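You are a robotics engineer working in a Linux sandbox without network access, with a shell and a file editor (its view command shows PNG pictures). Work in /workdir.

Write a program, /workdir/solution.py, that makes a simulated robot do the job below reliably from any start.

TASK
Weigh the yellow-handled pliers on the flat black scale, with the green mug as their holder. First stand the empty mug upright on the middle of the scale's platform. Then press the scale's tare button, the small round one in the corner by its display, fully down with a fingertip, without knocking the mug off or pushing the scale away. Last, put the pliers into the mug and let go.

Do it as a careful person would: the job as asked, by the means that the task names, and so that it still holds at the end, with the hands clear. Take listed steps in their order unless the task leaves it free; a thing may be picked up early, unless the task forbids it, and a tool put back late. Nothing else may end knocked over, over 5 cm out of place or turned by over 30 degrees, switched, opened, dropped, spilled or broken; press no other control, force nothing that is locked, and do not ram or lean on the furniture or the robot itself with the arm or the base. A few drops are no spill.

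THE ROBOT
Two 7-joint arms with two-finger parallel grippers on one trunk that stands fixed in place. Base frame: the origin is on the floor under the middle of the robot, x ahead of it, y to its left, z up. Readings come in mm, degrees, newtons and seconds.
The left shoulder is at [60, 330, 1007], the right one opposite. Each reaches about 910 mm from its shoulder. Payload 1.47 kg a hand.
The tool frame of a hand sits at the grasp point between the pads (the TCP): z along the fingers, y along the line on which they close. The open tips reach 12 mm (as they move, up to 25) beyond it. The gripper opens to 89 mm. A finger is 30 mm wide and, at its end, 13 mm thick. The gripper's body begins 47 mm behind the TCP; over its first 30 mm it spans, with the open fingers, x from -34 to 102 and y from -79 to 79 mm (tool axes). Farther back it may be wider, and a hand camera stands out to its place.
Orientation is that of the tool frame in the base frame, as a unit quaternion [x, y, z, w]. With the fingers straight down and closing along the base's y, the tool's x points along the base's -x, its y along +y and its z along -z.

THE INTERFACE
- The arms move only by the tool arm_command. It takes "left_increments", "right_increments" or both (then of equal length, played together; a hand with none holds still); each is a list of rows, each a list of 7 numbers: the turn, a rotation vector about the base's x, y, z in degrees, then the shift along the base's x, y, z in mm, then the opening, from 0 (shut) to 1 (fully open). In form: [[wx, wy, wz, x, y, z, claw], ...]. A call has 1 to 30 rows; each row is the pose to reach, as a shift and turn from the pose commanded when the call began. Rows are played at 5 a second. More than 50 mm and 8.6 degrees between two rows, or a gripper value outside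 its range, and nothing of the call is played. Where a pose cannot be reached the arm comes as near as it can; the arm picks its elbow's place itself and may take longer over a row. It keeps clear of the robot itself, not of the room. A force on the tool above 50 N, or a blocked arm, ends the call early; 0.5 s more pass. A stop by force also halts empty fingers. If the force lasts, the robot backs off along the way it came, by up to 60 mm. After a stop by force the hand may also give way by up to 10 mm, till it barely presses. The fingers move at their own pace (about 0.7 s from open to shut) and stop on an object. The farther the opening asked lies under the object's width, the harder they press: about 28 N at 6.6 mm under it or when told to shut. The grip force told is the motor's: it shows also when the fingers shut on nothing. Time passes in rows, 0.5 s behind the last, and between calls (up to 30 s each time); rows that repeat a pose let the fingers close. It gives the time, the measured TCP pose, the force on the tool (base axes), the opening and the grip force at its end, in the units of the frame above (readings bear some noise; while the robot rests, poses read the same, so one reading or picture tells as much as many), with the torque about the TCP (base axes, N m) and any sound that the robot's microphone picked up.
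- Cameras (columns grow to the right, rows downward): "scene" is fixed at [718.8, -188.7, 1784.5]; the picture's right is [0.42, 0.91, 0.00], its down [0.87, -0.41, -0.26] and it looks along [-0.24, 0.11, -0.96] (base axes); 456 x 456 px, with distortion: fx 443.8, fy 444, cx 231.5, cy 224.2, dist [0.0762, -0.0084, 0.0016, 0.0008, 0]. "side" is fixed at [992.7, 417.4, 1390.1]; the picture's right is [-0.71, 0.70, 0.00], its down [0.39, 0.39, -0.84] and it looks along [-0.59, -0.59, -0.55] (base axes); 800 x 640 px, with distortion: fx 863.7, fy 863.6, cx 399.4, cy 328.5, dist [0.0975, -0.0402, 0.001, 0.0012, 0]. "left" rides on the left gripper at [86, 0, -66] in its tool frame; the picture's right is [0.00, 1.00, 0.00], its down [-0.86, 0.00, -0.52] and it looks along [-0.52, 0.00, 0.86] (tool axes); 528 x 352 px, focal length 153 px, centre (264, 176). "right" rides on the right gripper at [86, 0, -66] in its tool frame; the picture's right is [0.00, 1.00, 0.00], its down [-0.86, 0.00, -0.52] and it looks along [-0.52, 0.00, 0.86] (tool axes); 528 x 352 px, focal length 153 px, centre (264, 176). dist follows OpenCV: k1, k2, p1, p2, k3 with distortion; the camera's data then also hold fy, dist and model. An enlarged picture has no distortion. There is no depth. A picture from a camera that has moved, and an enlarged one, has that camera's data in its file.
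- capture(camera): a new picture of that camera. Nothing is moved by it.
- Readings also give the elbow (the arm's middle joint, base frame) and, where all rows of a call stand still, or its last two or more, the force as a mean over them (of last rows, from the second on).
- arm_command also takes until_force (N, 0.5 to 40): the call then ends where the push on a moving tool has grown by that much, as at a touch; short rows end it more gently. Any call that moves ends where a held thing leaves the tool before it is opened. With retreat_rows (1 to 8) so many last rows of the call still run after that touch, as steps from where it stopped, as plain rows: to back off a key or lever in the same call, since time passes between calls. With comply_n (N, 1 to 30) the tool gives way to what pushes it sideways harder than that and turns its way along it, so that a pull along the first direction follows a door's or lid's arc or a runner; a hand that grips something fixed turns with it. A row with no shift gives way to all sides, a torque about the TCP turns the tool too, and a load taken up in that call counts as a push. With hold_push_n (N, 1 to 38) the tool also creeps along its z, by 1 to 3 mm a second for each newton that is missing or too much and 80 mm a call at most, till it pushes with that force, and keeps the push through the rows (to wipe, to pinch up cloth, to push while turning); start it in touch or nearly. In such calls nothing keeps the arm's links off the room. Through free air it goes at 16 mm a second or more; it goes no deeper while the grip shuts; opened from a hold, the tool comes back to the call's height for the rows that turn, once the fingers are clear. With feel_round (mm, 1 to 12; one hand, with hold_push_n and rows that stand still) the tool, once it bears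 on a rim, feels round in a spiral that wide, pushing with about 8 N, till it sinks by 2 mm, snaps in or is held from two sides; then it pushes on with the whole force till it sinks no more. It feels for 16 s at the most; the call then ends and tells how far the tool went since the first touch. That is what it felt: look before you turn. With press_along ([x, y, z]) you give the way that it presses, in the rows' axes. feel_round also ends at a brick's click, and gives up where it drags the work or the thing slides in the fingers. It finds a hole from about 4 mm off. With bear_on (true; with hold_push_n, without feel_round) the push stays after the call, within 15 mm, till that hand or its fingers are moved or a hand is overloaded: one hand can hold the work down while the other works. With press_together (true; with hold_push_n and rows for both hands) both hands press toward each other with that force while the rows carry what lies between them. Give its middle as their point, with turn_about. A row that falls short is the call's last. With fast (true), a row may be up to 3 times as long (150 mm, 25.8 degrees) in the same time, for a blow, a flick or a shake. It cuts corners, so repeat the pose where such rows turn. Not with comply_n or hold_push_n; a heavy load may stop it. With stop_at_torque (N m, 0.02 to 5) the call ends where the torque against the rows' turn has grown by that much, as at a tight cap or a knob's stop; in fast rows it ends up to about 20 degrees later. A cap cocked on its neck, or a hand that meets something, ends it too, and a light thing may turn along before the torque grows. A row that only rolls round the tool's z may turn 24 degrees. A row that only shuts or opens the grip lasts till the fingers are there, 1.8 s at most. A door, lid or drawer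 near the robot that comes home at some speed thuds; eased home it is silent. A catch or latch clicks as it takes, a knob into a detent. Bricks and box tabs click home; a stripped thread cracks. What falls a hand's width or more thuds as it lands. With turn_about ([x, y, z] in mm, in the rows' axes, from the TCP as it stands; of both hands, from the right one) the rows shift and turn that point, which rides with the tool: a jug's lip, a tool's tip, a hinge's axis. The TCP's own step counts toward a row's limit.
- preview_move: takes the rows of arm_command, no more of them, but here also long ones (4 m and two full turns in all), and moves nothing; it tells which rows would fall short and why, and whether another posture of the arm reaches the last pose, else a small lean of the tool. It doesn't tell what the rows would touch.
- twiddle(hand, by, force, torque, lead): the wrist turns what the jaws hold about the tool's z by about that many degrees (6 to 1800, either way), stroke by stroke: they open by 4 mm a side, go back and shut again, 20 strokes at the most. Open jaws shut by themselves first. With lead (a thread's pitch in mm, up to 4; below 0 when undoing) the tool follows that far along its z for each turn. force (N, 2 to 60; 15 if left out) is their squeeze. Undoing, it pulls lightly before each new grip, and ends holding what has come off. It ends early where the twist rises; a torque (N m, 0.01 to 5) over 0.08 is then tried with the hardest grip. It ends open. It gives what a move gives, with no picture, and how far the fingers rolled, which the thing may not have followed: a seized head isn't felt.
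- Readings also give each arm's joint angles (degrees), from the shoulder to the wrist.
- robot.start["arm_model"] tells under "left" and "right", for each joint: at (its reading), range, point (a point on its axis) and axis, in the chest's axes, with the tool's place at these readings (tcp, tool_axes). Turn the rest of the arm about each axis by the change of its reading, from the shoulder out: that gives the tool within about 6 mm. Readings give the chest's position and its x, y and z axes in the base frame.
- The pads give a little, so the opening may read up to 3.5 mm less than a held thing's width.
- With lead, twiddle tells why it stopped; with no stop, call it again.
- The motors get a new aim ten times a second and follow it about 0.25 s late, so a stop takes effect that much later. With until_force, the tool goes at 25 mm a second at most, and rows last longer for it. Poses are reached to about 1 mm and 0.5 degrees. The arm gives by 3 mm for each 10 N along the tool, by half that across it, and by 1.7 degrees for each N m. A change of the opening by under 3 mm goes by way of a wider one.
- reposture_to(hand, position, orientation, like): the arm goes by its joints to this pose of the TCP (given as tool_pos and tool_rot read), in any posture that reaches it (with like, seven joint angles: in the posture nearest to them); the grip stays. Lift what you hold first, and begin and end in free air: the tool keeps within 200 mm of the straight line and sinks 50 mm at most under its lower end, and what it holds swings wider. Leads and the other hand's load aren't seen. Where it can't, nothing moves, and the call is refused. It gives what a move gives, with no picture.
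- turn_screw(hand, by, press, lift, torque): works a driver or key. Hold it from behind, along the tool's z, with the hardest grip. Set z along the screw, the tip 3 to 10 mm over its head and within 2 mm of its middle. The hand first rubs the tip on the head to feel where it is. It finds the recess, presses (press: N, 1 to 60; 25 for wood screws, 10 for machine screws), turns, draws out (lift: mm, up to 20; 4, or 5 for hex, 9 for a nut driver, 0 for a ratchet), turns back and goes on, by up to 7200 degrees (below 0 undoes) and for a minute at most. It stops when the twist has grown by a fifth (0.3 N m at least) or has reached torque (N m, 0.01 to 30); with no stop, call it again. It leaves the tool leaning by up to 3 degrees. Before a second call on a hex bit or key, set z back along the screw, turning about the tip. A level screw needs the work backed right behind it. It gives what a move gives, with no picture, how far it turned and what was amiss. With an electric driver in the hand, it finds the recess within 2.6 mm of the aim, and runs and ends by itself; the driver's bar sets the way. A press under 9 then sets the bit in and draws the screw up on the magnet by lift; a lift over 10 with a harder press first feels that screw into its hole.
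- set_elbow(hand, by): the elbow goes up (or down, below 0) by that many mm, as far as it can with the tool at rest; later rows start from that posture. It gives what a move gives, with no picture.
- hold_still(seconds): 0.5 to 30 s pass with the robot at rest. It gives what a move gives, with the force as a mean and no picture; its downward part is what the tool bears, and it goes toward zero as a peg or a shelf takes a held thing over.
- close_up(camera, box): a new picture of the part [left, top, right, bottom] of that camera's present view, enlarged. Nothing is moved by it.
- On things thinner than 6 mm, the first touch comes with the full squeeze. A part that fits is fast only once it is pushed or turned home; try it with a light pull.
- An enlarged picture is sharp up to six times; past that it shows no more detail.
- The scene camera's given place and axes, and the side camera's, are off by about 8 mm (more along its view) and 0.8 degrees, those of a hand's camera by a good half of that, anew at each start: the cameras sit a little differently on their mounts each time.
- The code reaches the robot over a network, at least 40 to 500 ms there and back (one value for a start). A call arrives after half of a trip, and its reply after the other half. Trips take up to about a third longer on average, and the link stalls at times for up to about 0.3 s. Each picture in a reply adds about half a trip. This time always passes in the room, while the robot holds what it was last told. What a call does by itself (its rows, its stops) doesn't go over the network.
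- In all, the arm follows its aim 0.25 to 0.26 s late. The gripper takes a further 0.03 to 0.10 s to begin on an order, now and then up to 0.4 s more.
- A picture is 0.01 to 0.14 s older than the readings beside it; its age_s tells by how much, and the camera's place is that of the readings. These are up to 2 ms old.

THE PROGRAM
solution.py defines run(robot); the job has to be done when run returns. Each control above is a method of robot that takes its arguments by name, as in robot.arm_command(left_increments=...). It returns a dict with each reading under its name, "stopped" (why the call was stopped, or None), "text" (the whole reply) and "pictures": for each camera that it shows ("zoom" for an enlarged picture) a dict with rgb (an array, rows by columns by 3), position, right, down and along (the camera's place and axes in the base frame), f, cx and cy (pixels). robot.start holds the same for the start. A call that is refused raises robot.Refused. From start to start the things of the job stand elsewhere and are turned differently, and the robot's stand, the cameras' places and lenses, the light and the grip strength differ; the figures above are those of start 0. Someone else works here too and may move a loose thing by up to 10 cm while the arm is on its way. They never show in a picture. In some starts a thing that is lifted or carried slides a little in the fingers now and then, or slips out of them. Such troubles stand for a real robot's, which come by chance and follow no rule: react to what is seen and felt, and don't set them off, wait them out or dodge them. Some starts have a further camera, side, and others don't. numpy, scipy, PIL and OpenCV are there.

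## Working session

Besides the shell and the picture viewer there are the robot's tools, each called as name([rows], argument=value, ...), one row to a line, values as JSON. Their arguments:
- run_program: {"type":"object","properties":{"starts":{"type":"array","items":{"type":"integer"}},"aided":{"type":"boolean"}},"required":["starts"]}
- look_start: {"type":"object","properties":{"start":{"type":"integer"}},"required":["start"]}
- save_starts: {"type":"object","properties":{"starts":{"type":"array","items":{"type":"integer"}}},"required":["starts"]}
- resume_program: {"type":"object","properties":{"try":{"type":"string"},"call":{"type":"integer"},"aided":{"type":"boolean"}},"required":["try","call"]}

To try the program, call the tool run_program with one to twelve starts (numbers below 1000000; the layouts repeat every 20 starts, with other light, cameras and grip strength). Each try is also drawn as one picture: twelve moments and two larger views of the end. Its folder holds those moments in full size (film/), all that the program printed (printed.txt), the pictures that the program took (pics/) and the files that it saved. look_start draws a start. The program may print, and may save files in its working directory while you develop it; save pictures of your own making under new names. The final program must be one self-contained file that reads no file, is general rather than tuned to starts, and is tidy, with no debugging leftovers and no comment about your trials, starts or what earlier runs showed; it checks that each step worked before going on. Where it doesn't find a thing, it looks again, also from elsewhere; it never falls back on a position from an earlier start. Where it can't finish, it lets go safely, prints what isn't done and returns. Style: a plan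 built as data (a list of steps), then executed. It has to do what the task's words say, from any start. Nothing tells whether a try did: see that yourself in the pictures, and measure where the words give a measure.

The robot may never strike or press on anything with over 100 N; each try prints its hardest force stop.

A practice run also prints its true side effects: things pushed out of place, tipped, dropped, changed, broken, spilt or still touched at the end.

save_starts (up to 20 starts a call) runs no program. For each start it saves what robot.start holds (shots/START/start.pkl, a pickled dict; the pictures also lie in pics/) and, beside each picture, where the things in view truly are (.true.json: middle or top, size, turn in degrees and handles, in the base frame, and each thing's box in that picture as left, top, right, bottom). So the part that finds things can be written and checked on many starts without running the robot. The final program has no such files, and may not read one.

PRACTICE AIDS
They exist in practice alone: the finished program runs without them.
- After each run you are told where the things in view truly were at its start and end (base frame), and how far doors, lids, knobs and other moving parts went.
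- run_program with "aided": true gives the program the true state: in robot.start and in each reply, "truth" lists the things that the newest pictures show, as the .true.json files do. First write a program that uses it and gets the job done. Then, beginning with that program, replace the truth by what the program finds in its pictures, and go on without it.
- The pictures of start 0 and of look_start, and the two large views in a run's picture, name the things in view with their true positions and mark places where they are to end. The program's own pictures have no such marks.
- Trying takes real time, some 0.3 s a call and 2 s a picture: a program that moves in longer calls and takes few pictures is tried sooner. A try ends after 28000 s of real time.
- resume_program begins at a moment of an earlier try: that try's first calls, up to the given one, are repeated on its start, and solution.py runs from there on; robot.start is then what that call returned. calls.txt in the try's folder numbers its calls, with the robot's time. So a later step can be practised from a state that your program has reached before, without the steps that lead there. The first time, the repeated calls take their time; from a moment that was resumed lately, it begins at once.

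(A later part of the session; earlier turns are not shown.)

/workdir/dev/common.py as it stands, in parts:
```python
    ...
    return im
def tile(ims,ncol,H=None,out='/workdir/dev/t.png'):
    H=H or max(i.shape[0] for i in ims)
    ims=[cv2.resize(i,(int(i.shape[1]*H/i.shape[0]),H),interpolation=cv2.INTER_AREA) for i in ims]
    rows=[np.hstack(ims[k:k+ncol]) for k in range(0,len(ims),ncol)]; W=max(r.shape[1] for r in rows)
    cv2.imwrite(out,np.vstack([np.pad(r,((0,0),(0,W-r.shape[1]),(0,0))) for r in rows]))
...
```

```bash
cd /workdir; cat src/f_job.py
```

```text
# ---------------------------------------------------------------- what is known of the job

class Job:
    """The bench, the things as they were last seen, the newest pictures, and the arm that is at work."""

    SEARCH_REACH = 480
    FREE_HEIGHT = 235
    DOUBT_OF_LEAN, TRUST_IN_LAST = 0.11, 0.03

    def __init__(self, robot):
        self.rig = Rig(robot)
        self.centre = None
        self.misfit = np.inf
        self.things = {}
        self.views = []
        self.arm = None
        self.held = None
        self.grasps_tried = []
        self.tared = False

    def stations(self, arm):
        """Poses from which this hand overlooks the bench; the last is where it waits."""
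        inward, outward = (arm.radial(self.centre) + arm.side * aside for aside in (12, 35))
        near = np.r_[(arm.shoulder + 520 * heading(inward))[:2], self.centre[2] + self.FREE_HEIGHT]
        away = np.r_[(arm.shoulder + 420 * heading(outward))[:2], near[2] + 80]
        return [np.r_[near, inward - arm.side * 100, 0], np.r_[near, inward, 45],
                np.r_[away, wrap(bearing(self.centre - away), outward), 52]]

    def hover(self, pose):
        """The nearest pose above this one that is clear of all on the bench and within the arm's reach."""
        pose = at_height(pose, max(pose[2], self.centre[2] + self.FREE_HEIGHT))
        options = [shifted(pose, shift * heading(self.arm.radial(pose))) for shift in range(-200, 101, 10)]
        return max(options, key=lambda option: 10 * min(self.arm.slack(option), 15) - level_distance(option, pose))

    def look_at(self, thing, cameras, margin=25):
        self.views = [self.rig.look(camera, thing.middle, thing.shape.size + margin) for camera in cameras]

    def surfaces(self, thing):
        """The heights on which a thing may rest about this place; one view alone can't tell them apart."""
        scale = self.things.get(SCALE)
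        if len(self.views) == 1 or thing.shape is SCALE or not scale:
            return [thing.bottom]
        return [self.centre[2]] + [scale.origin[2]] * int(level_distance(thing.origin, scale.origin) < 250)

    def recognise(self, thing, reach=25):
        """The thing as the newest pictures show it, within reach of this pose; None if it isn't there."""
        shape, place, kept = thing.shape, thing.origin[:2], refine(thing, self.views)
        fits = [find_resting(shape, self.views, np.r_[place, height], reach) for height in self.surfaces(thing)]
        if len(self.views) == len(CAMERAS):
            fits += [find_resting(shape, self.views, np.r_[place, self.centre[2]], reach + 20, lean)
                     for lean in shape.leans]
        fits = [kept] + [replace(fit, support=fit.support - self.DOUBT_OF_LEAN * (fit.tilt > 0.1)) for fit in fits]
        seen = max(fits, key=lambda fit: fit.support + self.TRUST_IN_LAST * (fit is kept))
        if seen.support < shape.enough:
            return None
        self.things[shape] = seen
        return seen

    def sight(self, thing, cameras=CAMERAS, reach=25):
        """Take new pictures of this place and recognise the thing in them."""
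        self.look_at(thing, cameras, reach)
        return self.recognise(thing, reach)

    def sight_on_bench(self, shape):
        """Search all that the cameras overlook from where they are."""
        guesses = resting_guesses(shape, self.centre, coarseness=2)
        places = [place for camera in CAMERAS for place in
                  search(guesses, self.rig.look(camera, self.centre, self.SEARCH_REACH), self.SEARCH_REACH, 5)]
        places.sort(key=lambda place: -place.support)
        return next(filter(None, (self.sight(place, reach=50) for place in places[:4])), None)

    def find(self, shape):
        """Look for a thing where it was, then all over the bench, then from other places."""
        seen = shape in self.things and self.sight(self.things[shape]) or self.sight_on_bench(shape)
        for arm in self.rig.arms.values():
            for station in self.stations(arm) if not seen else ():
                arm.swing(station)
                seen = seen or self.sight_on_bench(shape)
        if not seen:
            self.things.pop(shape, None)
            raise Trouble(f"can't find the {shape.name}")
        return seen

    def confirm(self, thing, cameras, leeway=8):
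        """The thing as it is now, which must be within `leeway` of this pose."""
        seen = self.sight(thing, cameras) or self.sight(thing, cameras, reach=120)
        if not seen or seen.distance(thing) > leeway:
            raise Trouble(f"the {thing.shape.name} can't be seen at the expected place")
        return seen

    def tried_on(self, thing):
        """The grasps that were tried in vain on the thing as it lies now."""
        return [pose for earlier, pose in self.grasps_tried if earlier.distance(thing) < 4]

    def choose_grasp(self, thing, options):
        """The best of the rated grasps; those tried in vain rate lower."""
        tried = self.tried_on(thing)
        return best_of([(rating - 20 * sum(np.linalg.norm(pose - other) < 10 for other in tried), arm, pose, *rest)
                        for rating, arm, pose, *rest in options], f"grip the {thing.shape.name}")

    def approach(self, thing, pose, distances):
        """Close in on a grasp in stages, following the thing with the hand's camera."""
        arm = self.arm
        self.grasps_tried.append((thing, pose))
        arm.swing(self.hover(backed(pose, distances[0])))
        arm.go(backed(pose, distances[0]))
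        for distance in distances[1:]:
            shift = self.confirm(thing, [arm.name]).middle - thing.middle
            arm.go(backed(shifted(pose, shift), distance), pace=8, guard=5)
        self.confirm(thing, [arm.name])

    def lift(self, shape, gap, height):
        """Grip, lift to this height and make sure that the thing came along."""
        self.arm.grip(gap)
        self.held = in_hand(replace(self.things[shape], gape=0.0), self.arm.pose)
        self.arm.go(at_height(self.arm.aim, height), pace=8)
        self.check_load()

    def check_load(self):
        """The fingers must press on something, and its weight must pull on the hand."""
        if not self.arm.is_gripping or self.arm.push() > -1:
            raise Trouble(f"the hand doesn't hold the {self.held.shape.name}")

    def check_seat(self):
        """See how the held thing sits in the fingers now."""
        self.check_load()
        thing = carried(self.held, self.arm.pose)
        self.look_at(thing, self.rig.arms)
        seen = refine(thing, self.views, FREE, reaches=(12, 9, 6, 4, 3, 2.5, 2.5))
        if seen.support < thing.shape.enough:
            raise Trouble(f"can't see how the hand holds the {thing.shape.name}")
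        self.held = in_hand(seen, self.arm.pose)

    def let_go(self):
        self.arm.grip(FULL_GAP)
        self.things.pop(self.held.shape, None)
        self.held = None

    def clear_hand(self):
        """Set down what the working hand still holds, and take the hand up and out of the way."""
        arm = self.arm
        if not arm:
            return
        if self.held and arm.is_gripping:
            for pose in list(arm.way_back):
                arm.move(pose, pace=15, guard=8)
        if self.held:
            self.let_go()
        if arm.position[2] < self.centre[2] + self.FREE_HEIGHT - 10:
            arm.move(backed(arm.aim, 70), pace=15)
            arm.move(self.hover(arm.aim))
        if arm.opening < 1:
            arm.grip(FULL_GAP)
        arm.swing(self.stations(arm)[-1])
        self.arm = None


# ---------------------------------------------------------------- the steps

OVER_PLATFORM = 30.0
ON_MIDDLE, NEAR_MIDDLE = 8.0, 16.0


def find_bench(job):
    """The bench's height, from its grain ahead of the hands; if it doesn't show, they look farther out."""
    arms = job.rig.arms.values()
    hands, shoulders = np.mean([(arm.position, arm.shoulder) for arm in arms], axis=0)
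    ahead = np.r_[(hands + 250 * heading(bearing(hands)))[:2], shoulders[2] - 250]
    for _ in range(3):
        pairs = match_texture([job.rig.capture(camera) for camera in CAMERAS], ahead, 450)
        if pairs:
            job.centre = np.r_[ahead[:2], commonest_height(pairs, ahead[2] + np.arange(-250, 250, 5))]
            return
        for arm in arms:
            arm.go(arm.aim + [0, 0, 0, 0, 15])
    raise Trouble("can't make out the bench")


def calibrate(job):
    """Look at the bench from several sides and adjust the cameras until they agree."""
    views = []
    for arm in job.rig.arms.values():
        views.append(job.rig.look(arm.name, job.centre, 250))
        for station in job.stations(arm):
            arm.swing(station)
            views.append(job.rig.look(arm.name, job.centre, 220))
    views.append(job.rig.look("scene", job.centre, 280))
    pairs = match_texture(views, job.centre, 350)
    if {view.camera for pair in pairs for view in pair[::2]} != set(CAMERAS):
        raise Trouble("the cameras share too little of the bench")
    job.rig.errors, job.centre[2], job.misfit = adjust_cameras(pairs, job.centre[2])


def cameras_agree(job):
    return job.misfit < 1.5


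def off_middle(mug, scale):
    """How far the mug's foot is from the middle of the platform."""
    return np.linalg.norm(scale.local(mug.point((0, 0, -MUG.HEIGHT))) - SCALE.PLATFORM)


def pick_mug(job):
    """Grip the empty mug and lift it just high enough to pass over the scale; a tare before this is void."""
    scale = job.things.get(SCALE) or job.find(SCALE)
    mug = job.find(MUG)
    if handles_stick_out(mug, job.views):
        raise Trouble("the pliers are in the mug")
    job.tared = False
    job.arm, pose = job.choose_grasp(mug, mug_grasps(job.rig.arms.values(), mug))
    job.approach(mug, pose, distances=(110, 70, 35, 0))
    job.lift(MUG, 45, pose[2] + scale.origin[2] + OVER_PLATFORM - mug.bottom)


def over_platform(job):
    """The pose that holds the mug just over the middle of the platform."""
    pose, = best_of(mug_placings(job.arm, job.held, job.things[SCALE]), "stand the mug on the scale")
    return shifted(pose, OVER_PLATFORM * UP)


def carry_mug(job):
    """Bring it over the platform, seeing before and after how it sits in the fingers."""
    arm, gripped = job.arm, job.held
    job.check_seat()
    if job.held.distance(gripped) > 12:
        raise Trouble("the mug slid in the fingers")
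    for _ in range(3):
        pose = over_platform(job)
        arm.go(at_height(arm.aim, pose[2]), pace=8)
        arm.go(pose, pace=20)
        arm.way_back = [shifted(pose, -(OVER_PLATFORM + 12) * UP)]
        job.check_seat()
        job.confirm(job.things[SCALE], CAMERAS, leeway=150)
        if arm.is_at(over_platform(job)):
            return
    raise Trouble("the mug doesn't get over the platform")


def place_mug(job):
    """Lower it, slowly at the end, until the platform is felt to take it."""
    arm = job.arm
    pose = bringing(job.held, (0, 0, -MUG.HEIGHT), job.things[SCALE].point(SCALE.PLATFORM), *arm.aim[3:])
    for height, pace in ((8, 5), (-12, 1.5)):
        if not arm.move(shifted(pose, height * UP), pace, guard=4):
            job.let_go()
            return
    raise Trouble("the mug doesn't meet the platform")


def mug_stands(job):
    """It is seen upright on the middle of the platform."""
    scale = job.find(SCALE)
    expected = job.things.get(MUG) or resting(MUG, scale.point(SCALE.PLATFORM))
    mug = job.recognise(expected) or job.find(MUG)
    return off_middle(mug, scale) < (NEAR_MIDDLE if job.tared else ON_MIDDLE) and mug.tilt < 5


def press_tare(job):
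    """Push the button to its stop with the shut fingertips, then read the display."""
    scale, mug = job.things[SCALE], job.things[MUG]
    job.arm, = best_of(pressing_arms(job.rig.arms.values(), scale, mug), "press the button")
    arm = job.arm
    arm.swing(job.hover(over_button(arm, scale, mug, 0)))
    arm.grip(0)
    arm.go(over_button(arm, scale, mug, 110))
    for height in (50, 8):
        scale = job.confirm(scale, [arm.name])
        arm.go(over_button(arm, scale, mug, height), guard=6)
    arm.move(over_button(arm, scale, mug, -6), pace=1, guard=4)
    arm.command([[0, 0, 0, 0, 0, 0, arm.opening]] * 10, hold_push_n=10)
    pressed = arm.push() > 7 and arm.is_at(over_button(arm, scale, mug, -2))
    arm.go(over_button(arm, scale, mug, 110))
    arm.grip(FULL_GAP)
    scale = job.confirm(scale, [arm.name])
    job.tared = pressed and read_display(scale, job.views[0]) != "load"


def scale_is_tared(job):
    return job.tared


def straddle_pliers(job, places):
    """Bring the fingers down on both sides of the pliers, at one of these places; the gap they then have."""
    pliers = job.things[PLIERS]
    grasps = pliers_grasps(job.rig.arms.values(), pliers, places, job.things[MUG], job.views[0])
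    job.arm, pose, gap = job.choose_grasp(pliers, grasps)
    job.arm.grip(gap)
    job.approach(pliers, pose, distances=(110, 65, 28, 0))
    return gap


def ready_pliers(job):
    """If they can't be held by their handles as they lie, squeeze them shut and slide them to a better place."""
    arms, pliers = job.rig.arms.values(), job.find(PLIERS)
    holds = pliers_grasps(arms, pliers, PLIERS.HOLDS, job.things[MUG], job.views[0])
    if pliers.gape > 9 or not any(holds) or job.tried_on(pliers):
        slide, = best_of(pliers_slides(arms, pliers, job.rig.look("scene", pliers.middle, 200)), "slide the pliers")
        gap = straddle_pliers(job, PLIERS.SQUEEZES + PLIERS.HOLDS)
        job.arm.grip(0)
        job.arm.move(shifted(job.arm.aim, slide), pace=8, guard=8)
        job.arm.grip(gap)
        job.clear_hand()
        job.find(PLIERS)


def pick_pliers(job):
    """Grip them across their handles and lift them."""
    straddle_pliers(job, PLIERS.HOLDS)
    job.lift(PLIERS, 30, job.arm.aim[2] + 75)


def carry_pliers(job):
    """Turn them nose down beside the mug, then bring them over it."""
    arm, mug = job.arm, job.things[MUG]
    yaw, = best_of(insertions(arm, mug), "reach over the mug")
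    beside, = best_of(turning_places(arm, mug), "turn the pliers upright")
    arm.go(beside, pace=20)
    arm.go(np.r_[beside[:2], over_mug(job.held, mug, beside[3])[2:]], pace=20)
    job.check_seat()
    over = over_mug(job.held, mug, yaw)
    arm.go(at_height(arm.aim, over[2]))
    arm.go(over, pace=20)


def lower_pliers(job):
    """Feel them down into the mug, and let go once their nose is at its bottom."""
    arm = job.arm
    for _ in range(3):
        job.check_seat()
        mug = job.confirm(job.things[MUG], ["scene", job.rig.other(arm).name], leeway=NEAR_MIDDLE)
        if off_middle(mug, job.things[SCALE]) > NEAR_MIDDLE:
            raise Trouble("the mug has left the middle of the platform")
        over = over_mug(job.held, mug, arm.aim[3])
        arm.go(over)
        nose = carried(job.held, over).point((PLIERS.NOSE, 0, 0))
        bottom = shifted(over, (mug.origin[2] - MUG.DEPTH - nose[2]) * UP)
        arm.move(shifted(bottom, -5 * UP), pace=4.5, guard=4)
        if arm.position[2] < bottom[2] + 15:
            job.let_go()
            return
        arm.go(over)
    raise Trouble("the pliers don't go into the mug")


def pliers_are_in(job):
    """Their handles stick out of the mug, and the scale has taken their weight."""
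    scale, mug = job.things[SCALE], job.things[MUG]
    views = [job.rig.look(camera, mug.origin, 170) for camera in CAMERAS]
    return handles_stick_out(mug, views) and all(read_display(scale, view) != "zero" for view in views)


@dataclass
class Step:
    """A goal, the actions that lead to it, the check that it holds, and how often it may be tried."""

    goal: str
    actions: list
    check: object
    tries: int


PLAN = [
    Step("survey the bench", [find_bench, calibrate], cameras_agree, tries=2),
    Step("stand the mug on the middle of the platform", [pick_mug, carry_mug, place_mug], mug_stands, tries=8),
    Step("press the tare button", [press_tare], scale_is_tared, tries=4),
    Step("put the pliers into the mug", [ready_pliers, pick_pliers, carry_pliers, lower_pliers], pliers_are_in,
         tries=8),
]


def attempt(job, goal, *actions):
    """Do the actions in turn; the last one's result, or None after trouble."""
    try:
        return [action(job) for action in actions][-1]
    except (Trouble, np.linalg.LinAlgError, cv2.error) as trouble:
        print(f"{goal}: {trouble}")
        return None


def first_undone(job, count):
    """The first of the plan's first `count` steps whose goal doesn't hold, else the one after them."""
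    for index, step in enumerate(PLAN[:count]):
        if not attempt(job, step.goal, step.check):
            return index
    return count


def run(robot):
    """Take the steps in their order; after each, go back to the first whose goal doesn't hold."""
    job, index = Job(robot), 0
    tries_left = [step.tries for step in PLAN]
    while index < len(PLAN) and tries_left[index]:
        tries_left[index] -= 1
        attempt(job, PLAN[index].goal, *PLAN[index].actions)
        attempt(job, "clear the hands", Job.clear_hand)
        index = first_undone(job, index + 1)
    print("Not done: " + "; ".join(step.goal for step in PLAN[index:]) if PLAN[index:] else "Done.")
```

```bash
cd /workdir; ls runs/017_start515/pics | sed -n 1,400p | tr '\n' ' '; echo; ls runs/017_start515/film; cat dev/v.py; cat src/d_robot.py
```

```text
000_left.json 000_left.png 000_right.json 000_right.png 000_scene.json 000_scene.png 000_side.json 000_side.png 001_scene.json 001_scene.png 002_left.json 002_left.png 003_right.json 003_right.png 004_zoom.json 004_zoom.png 006_zoom.json 006_zoom.png 009_zoom.json 009_zoom.png 011_zoom.json 011_zoom.png 012_zoom.json 012_zoom.png 015_zoom.json 015_zoom.png 017_zoom.json 017_zoom.png 020_zoom.json 020_zoom.png 021_zoom.json 021_zoom.png 022_zoom.json 022_zoom.png 024_zoom.json 024_zoom.png 025_zoom.json 025_zoom.png 026_zoom.json 026_zoom.png 027_zoom.json 027_zoom.png 028_zoom.json 028_zoom.png 029_zoom.json 029_zoom.png 030_zoom.json 030_zoom.png 031_zoom.json 031_zoom.png 032_zoom.json 032_zoom.png 033_zoom.json 033_zoom.png 034_zoom.json 034_zoom.png 039_zoom.json 039_zoom.png 041_zoom.json 041_zoom.png 043_zoom.json 043_zoom.png 048_zoom.json 048_zoom.png 049_zoom.json 049_zoom.png 050_zoom.json 050_zoom.png 051_zoom.json 051_zoom.png 053_zoom.json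 053_zoom.png 054_zoom.json 054_zoom.png 055_zoom.json 055_zoom.png 057_zoom.json 057_zoom.png 058_zoom.json 058_zoom.png 062_zoom.json 062_zoom.png 064_zoom.json 064_zoom.png 067_zoom.json 067_zoom.png 069_zoom.json 069_zoom.png 075_zoom.json 075_zoom.png 076_zoom.json 076_zoom.png 081_zoom.json 081_zoom.png 082_zoom.json 082_zoom.png 083_zoom.json 083_zoom.png 084_zoom.json 084_zoom.png 085_zoom.json 085_zoom.png 094_zoom.json 094_zoom.png 095_zoom.json 095_zoom.png 096_zoom.json 096_zoom.png 102_zoom.json 102_zoom.png 106_zoom.json 106_zoom.png 116_zoom.json 116_zoom.png 120_zoom.json 120_zoom.png 121_zoom.json 121_zoom.png 122_zoom.json 122_zoom.png 123_zoom.json 123_zoom.png 125_zoom.json 125_zoom.png 126_zoom.json 126_zoom.png 127_zoom.json 127_zoom.png 128_zoom.json 128_zoom.png 129_zoom.json 129_zoom.png 135_zoom.json 135_zoom.png 139_zoom.json 139_zoom.png 141_zoom.json 141_zoom.png 144_zoom.json 144_zoom.png 155_zoom.json 155_zoom.png 156_zoom.json 156_zoom.png 160_zoom.json 160_zoom.png 161_zoom.json 161_zoom.png 162_zoom.json 162_zoom.png 163_zoom.json 163_zoom.png 169_zoom.json 169_zoom.png 170_zoom.json 170_zoom.png 171_zoom.json 171_zoom.png 172_zoom.json 172_zoom.png 178_zoom.json 178_zoom.png 179_zoom.json 179_zoom.png 180_zoom.json 180_zoom.png 181_zoom.json 181_zoom.png 212_zoom.json 212_zoom.png 213_zoom.json 213_zoom.png 214_zoom.json 214_zoom.png 215_zoom.json 215_zoom.png 217_zoom.json 217_zoom.png 218_zoom.json 218_zoom.png 219_zoom.json 219_zoom.png 220_zoom.json 220_zoom.png 221_zoom.json 221_zoom.png 222_zoom.json 222_zoom.png 223_zoom.json 223_zoom.png 224_zoom.json 224_zoom.png 225_zoom.json 225_zoom.png 230_zoom.json 230_zoom.png 232_zoom.json 232_zoom.png 234_zoom.json 234_zoom.png 236_zoom.json 236_zoom.png 245_zoom.json 245_zoom.png 246_zoom.json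 246_zoom.png 247_zoom.json 247_zoom.png 248_zoom.json 248_zoom.png 250_zoom.json 250_zoom.png 251_zoom.json 251_zoom.png 252_zoom.json 252_zoom.png 253_zoom.json 253_zoom.png 254_zoom.json 254_zoom.png 255_zoom.json 255_zoom.png 256_zoom.json 256_zoom.png 257_zoom.json 257_zoom.png 258_zoom.json 258_zoom.png 263_zoom.json 263_zoom.png 265_zoom.json 265_zoom.png 267_zoom.json 267_zoom.png 269_zoom.json 269_zoom.png 278_zoom.json 278_zoom.png 279_zoom.json 279_zoom.png 280_zoom.json 280_zoom.png 281_zoom.json 281_zoom.png 282_zoom.json 282_zoom.png 283_zoom.json 283_zoom.png 284_zoom.json 284_zoom.png 286_zoom.json 286_zoom.png 287_zoom.json 287_zoom.png 288_zoom.json 288_zoom.png 289_zoom.json 289_zoom.png 290_zoom.json 290_zoom.png 291_zoom.json 291_zoom.png 295_zoom.json 295_zoom.png 298_zoom.json 298_zoom.png 300_zoom.json 300_zoom.png 302_zoom.json 302_zoom.png 310_zoom.json 310_zoom.png 311_zoom.json 311_zoom.png 312_zoom.json 312_zoom.png 313_zoom.json 313_zoom.png 315_zoom.json 315_zoom.png 316_zoom.json 316_zoom.png 317_zoom.json 317_zoom.png 318_zoom.json 318_zoom.png 319_zoom.json 319_zoom.png 320_zoom.json 320_zoom.png 321_zoom.json 321_zoom.png 322_zoom.json 322_zoom.png 323_zoom.json 323_zoom.png 328_zoom.json 328_zoom.png 330_zoom.json 330_zoom.png 332_zoom.json 332_zoom.png 334_zoom.json 334_zoom.png 342_zoom.json 342_zoom.png 343_zoom.json 343_zoom.png 344_zoom.json 344_zoom.png 345_zoom.json 345_zoom.png 347_zoom.json 347_zoom.png 348_zoom.json 348_zoom.png 349_zoom.json 349_zoom.png 350_zoom.json 350_zoom.png 351_zoom.json 351_zoom.png 352_zoom.json 352_zoom.png 353_zoom.json 353_zoom.png 354_zoom.json 354_zoom.png 355_zoom.json 355_zoom.png 359_zoom.json 359_zoom.png 362_zoom.json 362_zoom.png 364_zoom.json 364_zoom.png 366_zoom.json 366_zoom.png 374_zoom.json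 374_zoom.png 375_zoom.json 375_zoom.png 376_zoom.json 376_zoom.png 381_zoom.json 381_zoom.png 383_zoom.json 383_zoom.png 385_zoom.json 385_zoom.png 387_zoom.json 387_zoom.png 394_zoom.json 394_zoom.png 395_zoom.json 395_zoom.png 400_zoom.json 400_zoom.png 401_zoom.json 401_zoom.png 402_zoom.json 402_zoom.png 403_zoom.json 403_zoom.png 410_zoom.json 410_zoom.png 411_zoom.json 411_zoom.png 412_zoom.json 412_zoom.png 413_zoom.json 413_zoom.png 414_zoom.json 414_zoom.png 415_zoom.json 415_zoom.png 
00_0s.png
01_17s.png
02_58s.png
03_88s.png
04_119s.png
05_155s.png
06_217s.png
07_275s.png
08_350s.png
09_440s.png
10_589s.png
11_721s.png
exec(open('/workdir/dev/common.py').read())
run=sys.argv[1]; L=load(run); ncol=int(sys.argv[2]); H=int(sys.argv[3]); S={'mug':MUG,'scale':SCALE,'pliers':PLIERS}
idx=[]
for a in sys.argv[4:]:
    idx+=list(range(*map(int,a.split(':')))) if ':' in a else [int(a)]
ims=[]
for i in idx:
    l=L[i]; im=draw(l['view'],*[Thing(S[f[0]],*f[1:]) for f in l.get('fits',[])])
    cv2.putText(im,f"{i} {l['cam']} {l['tag'][:40]}",(3,16),0,.6,(0,255,255),2); ims.append(im)
tile(ims,ncol,H)


# ---------------------------------------------------------------- the robot
#
# A pose is [x, y, z, yaw, pitch]. The fingers close along a level line, the hand's camera stands out
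# toward `yaw`, and `pitch` leans the fingers that way from straight down.

CAMERAS = ("scene", "left", "right")
FULL_GAP = 89.0


def tool_axes(yaw, pitch):
    x, z = heading(yaw) * cos(pitch) + UP * sin(pitch), heading(yaw) * sin(pitch) - UP * cos(pitch)
    return np.column_stack([x, heading(yaw - 90), z])


def shifted(pose, shift):
    return pose + np.r_[shift, 0, 0]


def at_height(pose, height):
    return shifted(pose, (height - pose[2]) * UP)


def backed(pose, distance):
    return shifted(pose, -distance * tool_axes(*pose[3:])[:, 2])


def fingertip(gap):
    """How far the fingers reach beyond the TCP at this gap."""
    return np.sqrt(55 ** 2 - (gap / 2 - 9) ** 2) - 30.5


class Arm:
    """One arm: `aim` is the pose last commanded; `way_back` leads to where its load can be set down."""

    WRIST_BEHIND, WRIST_ASIDE, SPAN = 247.0, 76.0, 649.0

    def __init__(self, rig, name):
        self.rig, self.name = rig, name
        self.side = 1 if name == "left" else -1
        start = rig.robot.start
        self.shoulder = start["chest position"] + np.dot(start["arm_model"][name]["point"][1], start["chest axes"])
        self.aim = np.r_[self.position, self.radial(self.position), 0]
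        self.aim = self.pose
        self.opening = 1.0
        self.way_back = []

    def read(self, key):
        return self.rig.readings[f"{self.name}_{key}"]

    @property
    def position(self):
        return np.array(self.read("tool_pos"))

    @property
    def axes(self):
        return Rotation.from_quat(self.read("tool_rot")).as_matrix()

    @property
    def pose(self):
        pitch = np.degrees(np.arctan2(self.axes[2, 0], -self.axes[2, 2]))
        return np.r_[self.position, wrap(bearing(self.axes[:, 1]) + 90, self.aim[3]), pitch]

    def radial(self, point):
        return bearing(point[:2] - self.shoulder[:2])

    def slack(self, pose):
        """How far the pose lies within the ring that the arm works well in."""
        along = tool_axes(*pose[3:])[:, 2]
        wrist = pose[:3] - self.WRIST_BEHIND * along - self.shoulder
        stretch = np.hypot(wrist @ along, np.linalg.norm(np.cross(wrist, along)) - self.WRIST_ASIDE)
        return min(self.SPAN - stretch, np.hypot(*wrist[:2]) - 200)

    def is_at(self, pose, tolerance=6.0):
        return np.linalg.norm(self.position - pose[:3]) < tolerance and np.abs(self.pose - pose)[3:].max() < 3

    def command(self, rows, **options):
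        return self.rig.call("arm_command", **{f"{self.name}_increments": rows}, **options)

    def swing(self, pose):
        """Go through free air: by the joints into the elbow-up posture, or else straight."""
        radial = self.radial(pose)
        with suppress(Trouble):
            self.rig.call("reposture_to", hand=self.name, position=pose[:3].tolist(),
                          orientation=Rotation.from_matrix(tool_axes(*pose[3:])).as_quat().tolist(),
                          like=[-self.side * radial, 30, 0, 90, 0, 60 - pose[4], self.side * (pose[3] - radial)])
            self.aim = pose
        if not self.is_at(pose):
            self.aim = self.pose
            self.go(pose)

    def move(self, pose, pace=30.0, guard=None):
        """Go straight there at `pace` mm a row, or until the push has grown by `guard`; False if stopped."""
        self.way_back.insert(0, self.aim)
        way = pose - self.aim
        count = 1 + int(max(np.linalg.norm(way[:3]) / pace, np.hypot(*way[3:]) / 6))
        for part in np.array_split(np.linspace(self.aim, pose, count + 1)[1:], 1 + count // 29):
            back = tool_axes(*self.aim[3:]).T
            rows = [[*Rotation.from_matrix(tool_axes(*aim[3:]) @ back).as_rotvec(degrees=True),
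                     *(aim - self.aim)[:3], self.opening] for aim in [*part, part[-1]]]
            reply = self.command(rows, **({"until_force": guard} if guard else {}))
            self.aim = part[-1]
            if reply["stopped"] or not self.is_at(self.aim):
                self.aim = self.pose
                break
        return not reply["stopped"]

    def go(self, pose, pace=30.0, guard=None):
        """Move there, making up for what the arm stays behind its aim; it mustn't meet anything."""
        for tolerance in (2.5, 6):
            if not self.move(pose, pace, guard):
                raise Trouble(f"the {self.name} arm stopped: {self.rig.readings['stopped']}")
            if self.is_at(pose, tolerance):
                return
            self.aim = self.pose
        raise Trouble(f"the {self.name} arm fell short")

    def grip(self, gap):
        self.opening = gap / FULL_GAP
        self.command([[0, 0, 0, 0, 0, 0, self.opening]] * 2)
        self.way_back = []

    def push(self):
        """The mean upward force on the tool."""
        self.rig.call("hold_still", seconds=1)
        return self.read("mean force")[2]

    @property
    def is_gripping(self):
        return self.read("finger_gap") > self.opening * FULL_GAP + 3 and self.read("finger_force") > 8


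class Rig:
    """The robot with its arms, its newest readings and the errors of its cameras' mounts."""

    def __init__(self, robot):
        self.robot = robot
        self.readings = dict(robot.start)
        self.arms = {name: Arm(self, name) for name in ("left", "right")}
        self.errors = {camera: np.zeros(6) for camera in CAMERAS}
        self.first_views = {camera: View(camera, robot.start["pictures"][camera], self.errors[camera])
                            for camera in CAMERAS}
        self.first_frames = {name: (arm.position, arm.axes) for name, arm in self.arms.items()}

    def call(self, control, **arguments):
        try:
            reply = getattr(self.robot, control)(**arguments)
        except self.robot.Refused as refusal:
            raise Trouble(f"{control} was refused: {refusal}") from refusal
        self.readings.update(reply)
        return reply

    def other(self, arm):
        return self.arms["left" if arm.name == "right" else "right"]

    def capture(self, camera):
        return View(camera, self.call("capture", camera=camera)["pictures"][camera], self.errors[camera])

    def look(self, camera, centre, radius):
        """A new picture, enlarged to what lies within `radius` of `centre`."""
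        lens = self.first_views[camera]
        if camera in self.arms:
            position, axes = self.first_frames[camera]
            centre = position + axes @ ((centre - self.arms[camera].position) @ self.arms[camera].axes)
        across = unit(np.cross(centre - lens.eye, lens.axes.T[:2]))
        corners = np.clip(lens.project(centre + radius * np.vstack([across, -across])), 0, lens.size)
        steps = np.gcd(*lens.size)
        step = lens.size // steps
        size = step * int(np.clip(np.ceil(np.ptp(corners, axis=0) / step).max(), np.ceil(steps / 6), steps))
        corner = np.clip((corners.min(0) + corners.max(0) - size) // 2, 0, lens.size - size).astype(int)
        reply = self.call("close_up", camera=camera, box=[*corner.tolist(), *(corner + size).tolist()])
        return View(camera, reply["pictures"]["zoom"], self.errors[camera])
```

```bash
cd /workdir; cat src/e_plan.py; cat dev/hook.py
```

```text
# ---------------------------------------------------------------- choosing how to hold things

FINGER_BOX = np.array([[-15, 37, -47], [15, 79, 16]])
PALM_BOX = np.array([[-34, 0, -200], [102, 90, -47]])
UPRIGHT_PITCH = 78.0


def clearance(points, pose, *boxes):
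    """The least distance from the points to these parts of the hand."""
    local = (points - pose[:3]) @ tool_axes(*pose[3:])
    local[:, 1] = np.abs(local[:, 1])
    return min(np.linalg.norm(local - np.clip(local, *box), axis=1).min() for box in boxes)


def in_hand(thing, pose):
    """The thing's pose in the tool's frame."""
    axes = tool_axes(*pose[3:])
    return replace(thing, origin=(thing.origin - pose[:3]) @ axes, axes=axes.T @ thing.axes)


def carried(held, pose):
    """Where a held thing is with the hand at this pose."""
    axes = tool_axes(*pose[3:])
    return replace(held, origin=pose[:3] + axes @ held.origin, axes=axes @ held.axes)


def bringing(held, point, target, yaw, pitch):
    """The pose that brings this point of a held thing to the target."""
    return np.r_[target - tool_axes(yaw, pitch) @ held.point(point), yaw, pitch]


def best_of(options, what):
    options = list(options)
    if not options:
        raise Trouble(f"the arms have no way to {what}")
    return max(options, key=lambda option: option[0])[1:]


def mug_grasps(arms, mug):
    """Rated ways to hold the mug across its body, clear of its handle: (rating, arm, pose)."""
    rim, handle = mug.point(MUG.RIMS[0][::3, :3]), mug.point(MUG.HANDLE[:, :3])
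    for arm, swing in itertools.product(arms, range(-90, 91, 5)):
        yaw = arm.radial(mug.origin) + swing
        if abs(heading(yaw + 90) @ mug.axes[:, 2]) > sin(10):
            continue
        for pitch, depth, short in itertools.product(range(0, 71, 5), (8, 13, 18, 24), (0, 4, 8, 11)):
            pose = np.r_[mug.point((0, 0, -depth)) - short * heading(yaw), yaw, pitch]
            slack = arm.slack(pose)
            if slack > 0 and clearance(rim, pose, PALM_BOX) > 5:
                room = clearance(handle, pose, FINGER_BOX, PALM_BOX) - 7
                if room > 3:
                    yield (min(room, 15) + 0.4 * min(slack, 40) + 0.6 * min(depth, 20) - 0.12 * short ** 2
                           - 0.05 * pitch - 0.03 * abs(swing)), arm, pose


def mug_placings(arm, held, scale):
    """Rated poses that stand the held mug on the platform, its handle away from the button: (rating, pose)."""
    platform = scale.point(SCALE.PLATFORM)
    pitch = np.degrees(np.arctan2(held.axes[0, 2], -held.axes[2, 2]))
    for swing in range(-80, 81, 5):
        pose = bringing(held, (0, 0, -MUG.HEIGHT), platform, arm.radial(platform) + swing, pitch)
        apart = abs(wrap(carried(held, pose).yaw - bearing(scale.point(SCALE.BUTTON) - platform)))
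        if apart > 50 and arm.slack(pose) > 5:
            yield 0.5 * min(arm.slack(pose), 40) - 0.1 * abs(swing) - 0.05 * abs(pose[3] - arm.aim[3]), pose


def over_button(arm, scale, mug, height):
    """The pose with the shut fingertips this far over the button, the hand's camera away from the mug."""
    button = scale.point(SCALE.BUTTON)
    return np.r_[button + (fingertip(0) + height) * UP, wrap(bearing(button - mug.origin), arm.radial(button)), 0]


def pressing_arms(arms, scale, mug):
    """The arms, rated by how easily they reach the button: (rating, arm)."""
    for arm in arms:
        pose = over_button(arm, scale, mug, 110)
        yield min(arm.slack(pose), 100) - 0.1 * abs(pose[3] - arm.radial(pose)), arm


def over_mug(held, mug, yaw):
    """The pose that holds the pliers nose down over the mug's mouth."""
    lean = np.degrees(np.arctan2(held.axes[2, 0], held.axes[0, 0]))
    return bringing(held, (PLIERS.GUARDS, 0, 0), mug.origin + 88 * UP, yaw, UPRIGHT_PITCH + lean)


def insertions(arm, mug):
    """Rated yaws from which this arm can hold the pliers upright over the mug: (rating, yaw)."""
    for swing in range(-90, 91, 10):
        pose = np.r_[mug.origin + 90 * UP, arm.radial(mug.origin) + swing, UPRIGHT_PITCH]
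        if arm.slack(pose) > 10:
            yield 0.3 * min(arm.slack(pose), 80) - 0.3 * abs(swing), pose[3]


def clutter(view, points, pliers):
    """The share of the space just over these points where the picture shows neither bench nor pliers."""
    points = np.vstack([points + height * UP for height in (0, 20, 40)])
    outline = cv2.convexHull(view.project(pliers.edges(view)[0]).astype(np.float32))
    values, inside = view.sample(points[None])
    odd = (np.abs(values[0] - view.usual) > [0.9, 0.25, 0.4]).any(1) & inside[0]
    return sum(cv2.pointPolygonTest(outline, pixel, False) < 0 for pixel in view.project(points[odd])) / len(points)


def pliers_width(gape, along):
    """The pliers' width where fingers at this distance from the pivot meet them."""
    outline = PLIERS.edges(UP, gape)
    return 2 * outline[np.abs(outline[:, 0] - along) < 15, 1].max()


def pliers_grasps(arms, pliers, places, mug, view):
    """Rated ways to grip the pliers across, camera toward the handles' ends: (rating, arm, pose, gap)."""
    obstacle = mug.point(np.vstack([MUG.RIMS[0][:, :3], MUG.RIMS[1][:, :3], MUG.HANDLE[:, :3]]))
    for arm, along, lean in itertools.product(arms, places, (0, 15, -15, -30)):
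        width = pliers_width(pliers.gape, along)
        gap = min(width + 14, FULL_GAP)
        height = fingertip(pliers_width(0, along) - 4) * cos(lean) + 15 * abs(sin(lean)) + 3 - PLIERS.HALF_THICKNESS
        pitch = lean + np.degrees(np.arcsin(pliers.axes[2, 0]))
        pose = np.r_[pliers.point((along - height * np.tan(np.radians(lean)), 0, height)),
                     wrap(pliers.yaw, arm.radial(pliers.origin)), pitch]
        slack = min(arm.slack(pose), arm.slack(backed(pose, 110)))
        ratings = [rating for rating, _ in insertions(arm, mug)]
        room = clearance(obstacle, pose, FINGER_BOX, PALM_BOX)
        if ratings and slack > 3 and room > 10 and gap > width + 6 and pitch > -35:
            footprints = pliers.point([(along + x, side * (gap / 2 + y), 0) for x in range(-18, 19, 4)
                                       for y in range(2, 23, 4) for side in (1, -1)])
            yield (max(ratings) + 0.3 * min(slack, 40) - 3 * places.index(along) - 0.5 * abs(lean)
                   - 100 * clutter(view, footprints, pliers)), arm, pose, gap


def pliers_slides(arms, pliers, view):
    """Rated shifts that make room around the pliers and bring them within easy reach: (rating, shift)."""
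    room = pliers.point([(x, y, 0) for x in range(-35, 140, 8) for y in range(-64, 65, 8)])
    for length, angle in itertools.product((0, 25, 50, 80), range(0, 360, 30)):
        shift = length * heading(angle)
        slack = max(arm.slack(np.r_[pliers.middle + shift, 0, 0]) for arm in arms)
        yield 0.1 * min(slack, 60) - 0.03 * length - 100 * clutter(view, room + shift, pliers), shift


def turning_places(arm, mug):
    """Rated poses beside the mug, well in from the bench's near edge, to turn the pliers upright at.

    The hand faces away from its shoulder there, so that the wrist only has to bend.
    """
    for radius, aside in itertools.product((230, 280, 330, 400), range(-40, 41, 10)):
        spot = mug.origin + radius * heading(bearing(arm.position - mug.origin) + aside)
        pose = np.r_[spot[:2], arm.aim[2], arm.radial(spot), arm.aim[4]]
        if arm.slack(pose) > 10:
            yield np.hypot(*spot[:2]) - 0.7 * radius, pose


# ================================================================ DEV HOOKS
import pickle, sys, time, traceback
np.set_printoptions(precision=1, suppress=True, linewidth=200)
LOG, TRUTH, LINES, SPENT = [], {}, [], {}
def note(*a):
    LINES.append(' '.join(str(x) for x in a))
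_print = print
def print(*a):
    _print(*a); note('PRINT', *a)
def _truth(r):
    t = r.get('truth') or []
    if isinstance(t, dict): t = t['things']
    for x in t: TRUTH[x['name']] = x
def _true(shape):
    T = TRUTH
    try:
        if shape is MUG:
            t = T['mug']; c = np.array(t['centre']) - 18.7 * heading(t['yaw']); c[2] = t['foot_top_z'][1]; return c, t['yaw'], t['tilt']
        if shape is SCALE:
            t = T['kitchen scale pan']; return np.array(t['top']) - turn(t['yaw'] * UP) @ Scale.PLATFORM, t['yaw'], 0
        t = T['pliers']; a = t['yaw']; c = np.array(t['centre']) - 51.2 * heading(a) - 9.1 * heading(a + 90); c[2] = t['foot_top_z'][0] + 8.5; return c, a, t['tilt']
    except KeyError: return None
def _cmp(th):
    s = '%s %s yaw %.0f tilt %.0f gape %.0f s %.2f' % (th.shape.name, th.origin, th.yaw, th.tilt, th.gape, th.support)
    t = _true(th.shape)
    if t: s += '  ERR %s a %.0f ttilt %s' % (th.origin - t[0], wrap(th.yaw - t[1]), t[2])
    return s
def _stack():
    return '/'.join(f.name for f in traceback.extract_stack()[:-2] if f.filename == __file__ or 'solution' in f.filename if not f.name.startswith('_') and f.name not in ('run', 'attempt', 'command', 'move', '<genexpr>', '<listcomp>', '<module>'))
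_call = Rig.call
def _Call(self, control, **k):
    t0 = time.time(); r = _call(self, control, **k); _truth(r); SPENT[control] = SPENT.get(control, 0) + time.time() - t0
    if control == 'close_up':
        LOG.append(dict(cam=k['camera'], tag=_stack(), pic=r['pictures']['zoom'], truth=dict(TRUTH), time=self.readings['time'], fits=[],
                        state={q: v for q, v in self.readings.items() if q not in ('pictures', 'text', 'truth', 'arm_model')}))
    elif control == 'capture': pass
    elif control != 'hold_still':
        a = self.arms[k.get('hand') or ('left' if 'left_increments' in k else 'right')]
        extra = [(q, r[q]) for q in r if q not in self.robot.start and 'joints allow' not in q and 'stopped' not in q and 'mean' not in q]
        note('  %6.1f' % r['time'], a.name[0], _stack(), a.pose, 'q', np.array(a.read('joint angles')).astype(int), 'E', np.array(a.read('elbow')).astype(int), 'F', a.read('ft_force'), 'gap', a.read('finger_gap'), a.read('finger_force'), (r['stopped'] or '')[:100], extra or '')
    else:
        note('   still', [(r.get(n + '_mean force'), r.get(n + '_moment')) for n in self.arms])
    return r
Rig.call = _Call
def _fit(views, th):
    for l in LOG[-len(views):]: l['fits'].append((th.shape.name, th.origin, th.axes, th.gape, th.support))
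_sight = Job.recognise
def _Sight(self, thing, *a, **k):
    r = _sight(self, thing, *a, **k)
    note('SEE', len(LOG) - len(self.views), [v.camera[0] for v in self.views], _cmp(r) if r else 'NONE ' + thing.shape.name, *(FITS if len(FITS) > 2 else ())); FITS.clear()
    if r: _fit(self.views, r)
    return r
Job.recognise = _Sight
_seat = Job.check_seat
def _Seat(self):
    before = self.held; _seat(self); th = carried(self.held, self.arm.pose); _fit(self.views, th)
    note('SEAT', len(LOG) - len(self.views), _cmp(th), 'shift', self.held.origin - before.origin, 'turn', Rotation.from_matrix(self.held.axes @ before.axes.T).as_rotvec(degrees=True))
Job.check_seat = _Seat
_fr = find_resting
def find_resting(shape, views, spot, reach, lean=0):
    r = _fr(shape, views, spot, reach, lean); FITS.append('%d:%.2f/%.0f' % (lean, r.support, r.tilt)); return r
FITS = []
_ya = handles_stick_out
def handles_stick_out(mug, views):
    note('YELLOW', yellow_above(mug, views, 33, -15, 3), yellow_above(mug, views, 85, 30, 75)); return _ya(mug, views)
_rd = read_display
def read_display(scale, view):
    r = _rd(scale, view); note('DISPLAY', view.camera, r); return r
_init = Job.__init__
JOBS = []
RESUME_TARED = True
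def _Init(self, robot):
    _init(self, robot); JOBS.append(self); _truth(robot.start)
Job.__init__ = _Init
_run = run
def run(robot):
    t0 = time.time()
    for step in PLAN: step.tries = min(step.tries, 5)
    if robot.start['time'] > 1:
        robot.start.setdefault('arm_model', {'left': {'point': [[60.0, 330.0, 0.0], [60.0, 330.0, 0.0], [1.6, 415.2, 274.2], [41.0, 385.4, 291.8], [312.9, 172.1, 354.6], [312.9, 172.1, 354.6], [371.5, 123.8, 257.6]]}, 'right': {'point': [[60.0, -330.0, 0.0], [60.0, -330.0, 0.0], [7.0, -466.1, 254.0], [44.2, -437.3, 277.2], [301.0, -215.8, 368.5], [301.0, -215.8, 368.5], [355.8, -163.2, 271.5]]}})
        robot.start['pictures'] = {c: robot.capture(camera=c)['pictures'][c] for c in CAMERAS}
        def centre(job):
            job.centre = np.array([610., -20, 800])
            for arm in job.rig.arms.values():
                job.arm = arm; arm.opening = 0.99; arm.grip(FULL_GAP); job.clear_hand()
        PLAN[0].actions[0] = centre
        def once(step, first):
            real = step.actions
            def go(job): step.actions = real; first(job)
            step.actions = [go]
        once(PLAN[1], lambda job: None)
        if RESUME_TARED: once(PLAN[2], lambda job: setattr(job, 'tared', True))
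    try: _run(robot)
    except Exception:
        note(traceback.format_exc()); _print(traceback.format_exc()[-900:])
    j = JOBS[-1]
    note('bench', j.centre, 'misfit', getattr(j, 'misfit', None), j.rig.errors)
    _print('t=%.0f pics=%d real=%.0f' % (j.rig.readings['time'], len(LOG), time.time() - t0))
    for l in LOG:
        l['pic'] = dict(l['pic']); l['pic']['rgb'] = cv2.imencode('.jpg', l['pic']['rgb'], [cv2.IMWRITE_JPEG_QUALITY, 97, cv2.IMWRITE_JPEG_SAMPLING_FACTOR, cv2.IMWRITE_JPEG_SAMPLING_FACTOR_444])[1]
    LOG[-1].update(errors=j.rig.errors, bench=j.centre[2])
    pickle.dump(LOG, open('log.pkl', 'wb')); open('trace.txt', 'w').write('\n'.join(LINES) + '\n')
```

```bash
cd /workdir; python3 - <<'E'
import cv2,numpy as np,glob
d='runs/017_start515/pics/'
ids=['155','156','160','161','162','163','169','170','171','172','178','179','180','181','212','213','214','215']
ims=[]
for i in ids:
    im=cv2.imread(d+i+'_zoom.png'); h=300
    im=cv2.resize(im,(int(im.shape[1]*h/im.shape[0]),h))
    c=np.zeros((h,400,3),np.uint8); w=min(400,im.shape[1]); o=(im.shape[1]-w)//2; c[:,:w]=im[:,o:o+w]
    cv2.putText(c,i,(3,16),0,.6,(0,255,255),2); ims.append(c)
while len(ims)%4: ims.append(np.zeros_like(ims[0]))
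cv2.imwrite('dev/t.png',np.vstack([np.hstack(ims[i:i+4]) for i in range(0,len(ims),4)]))
E
```

```text
(no output)
```

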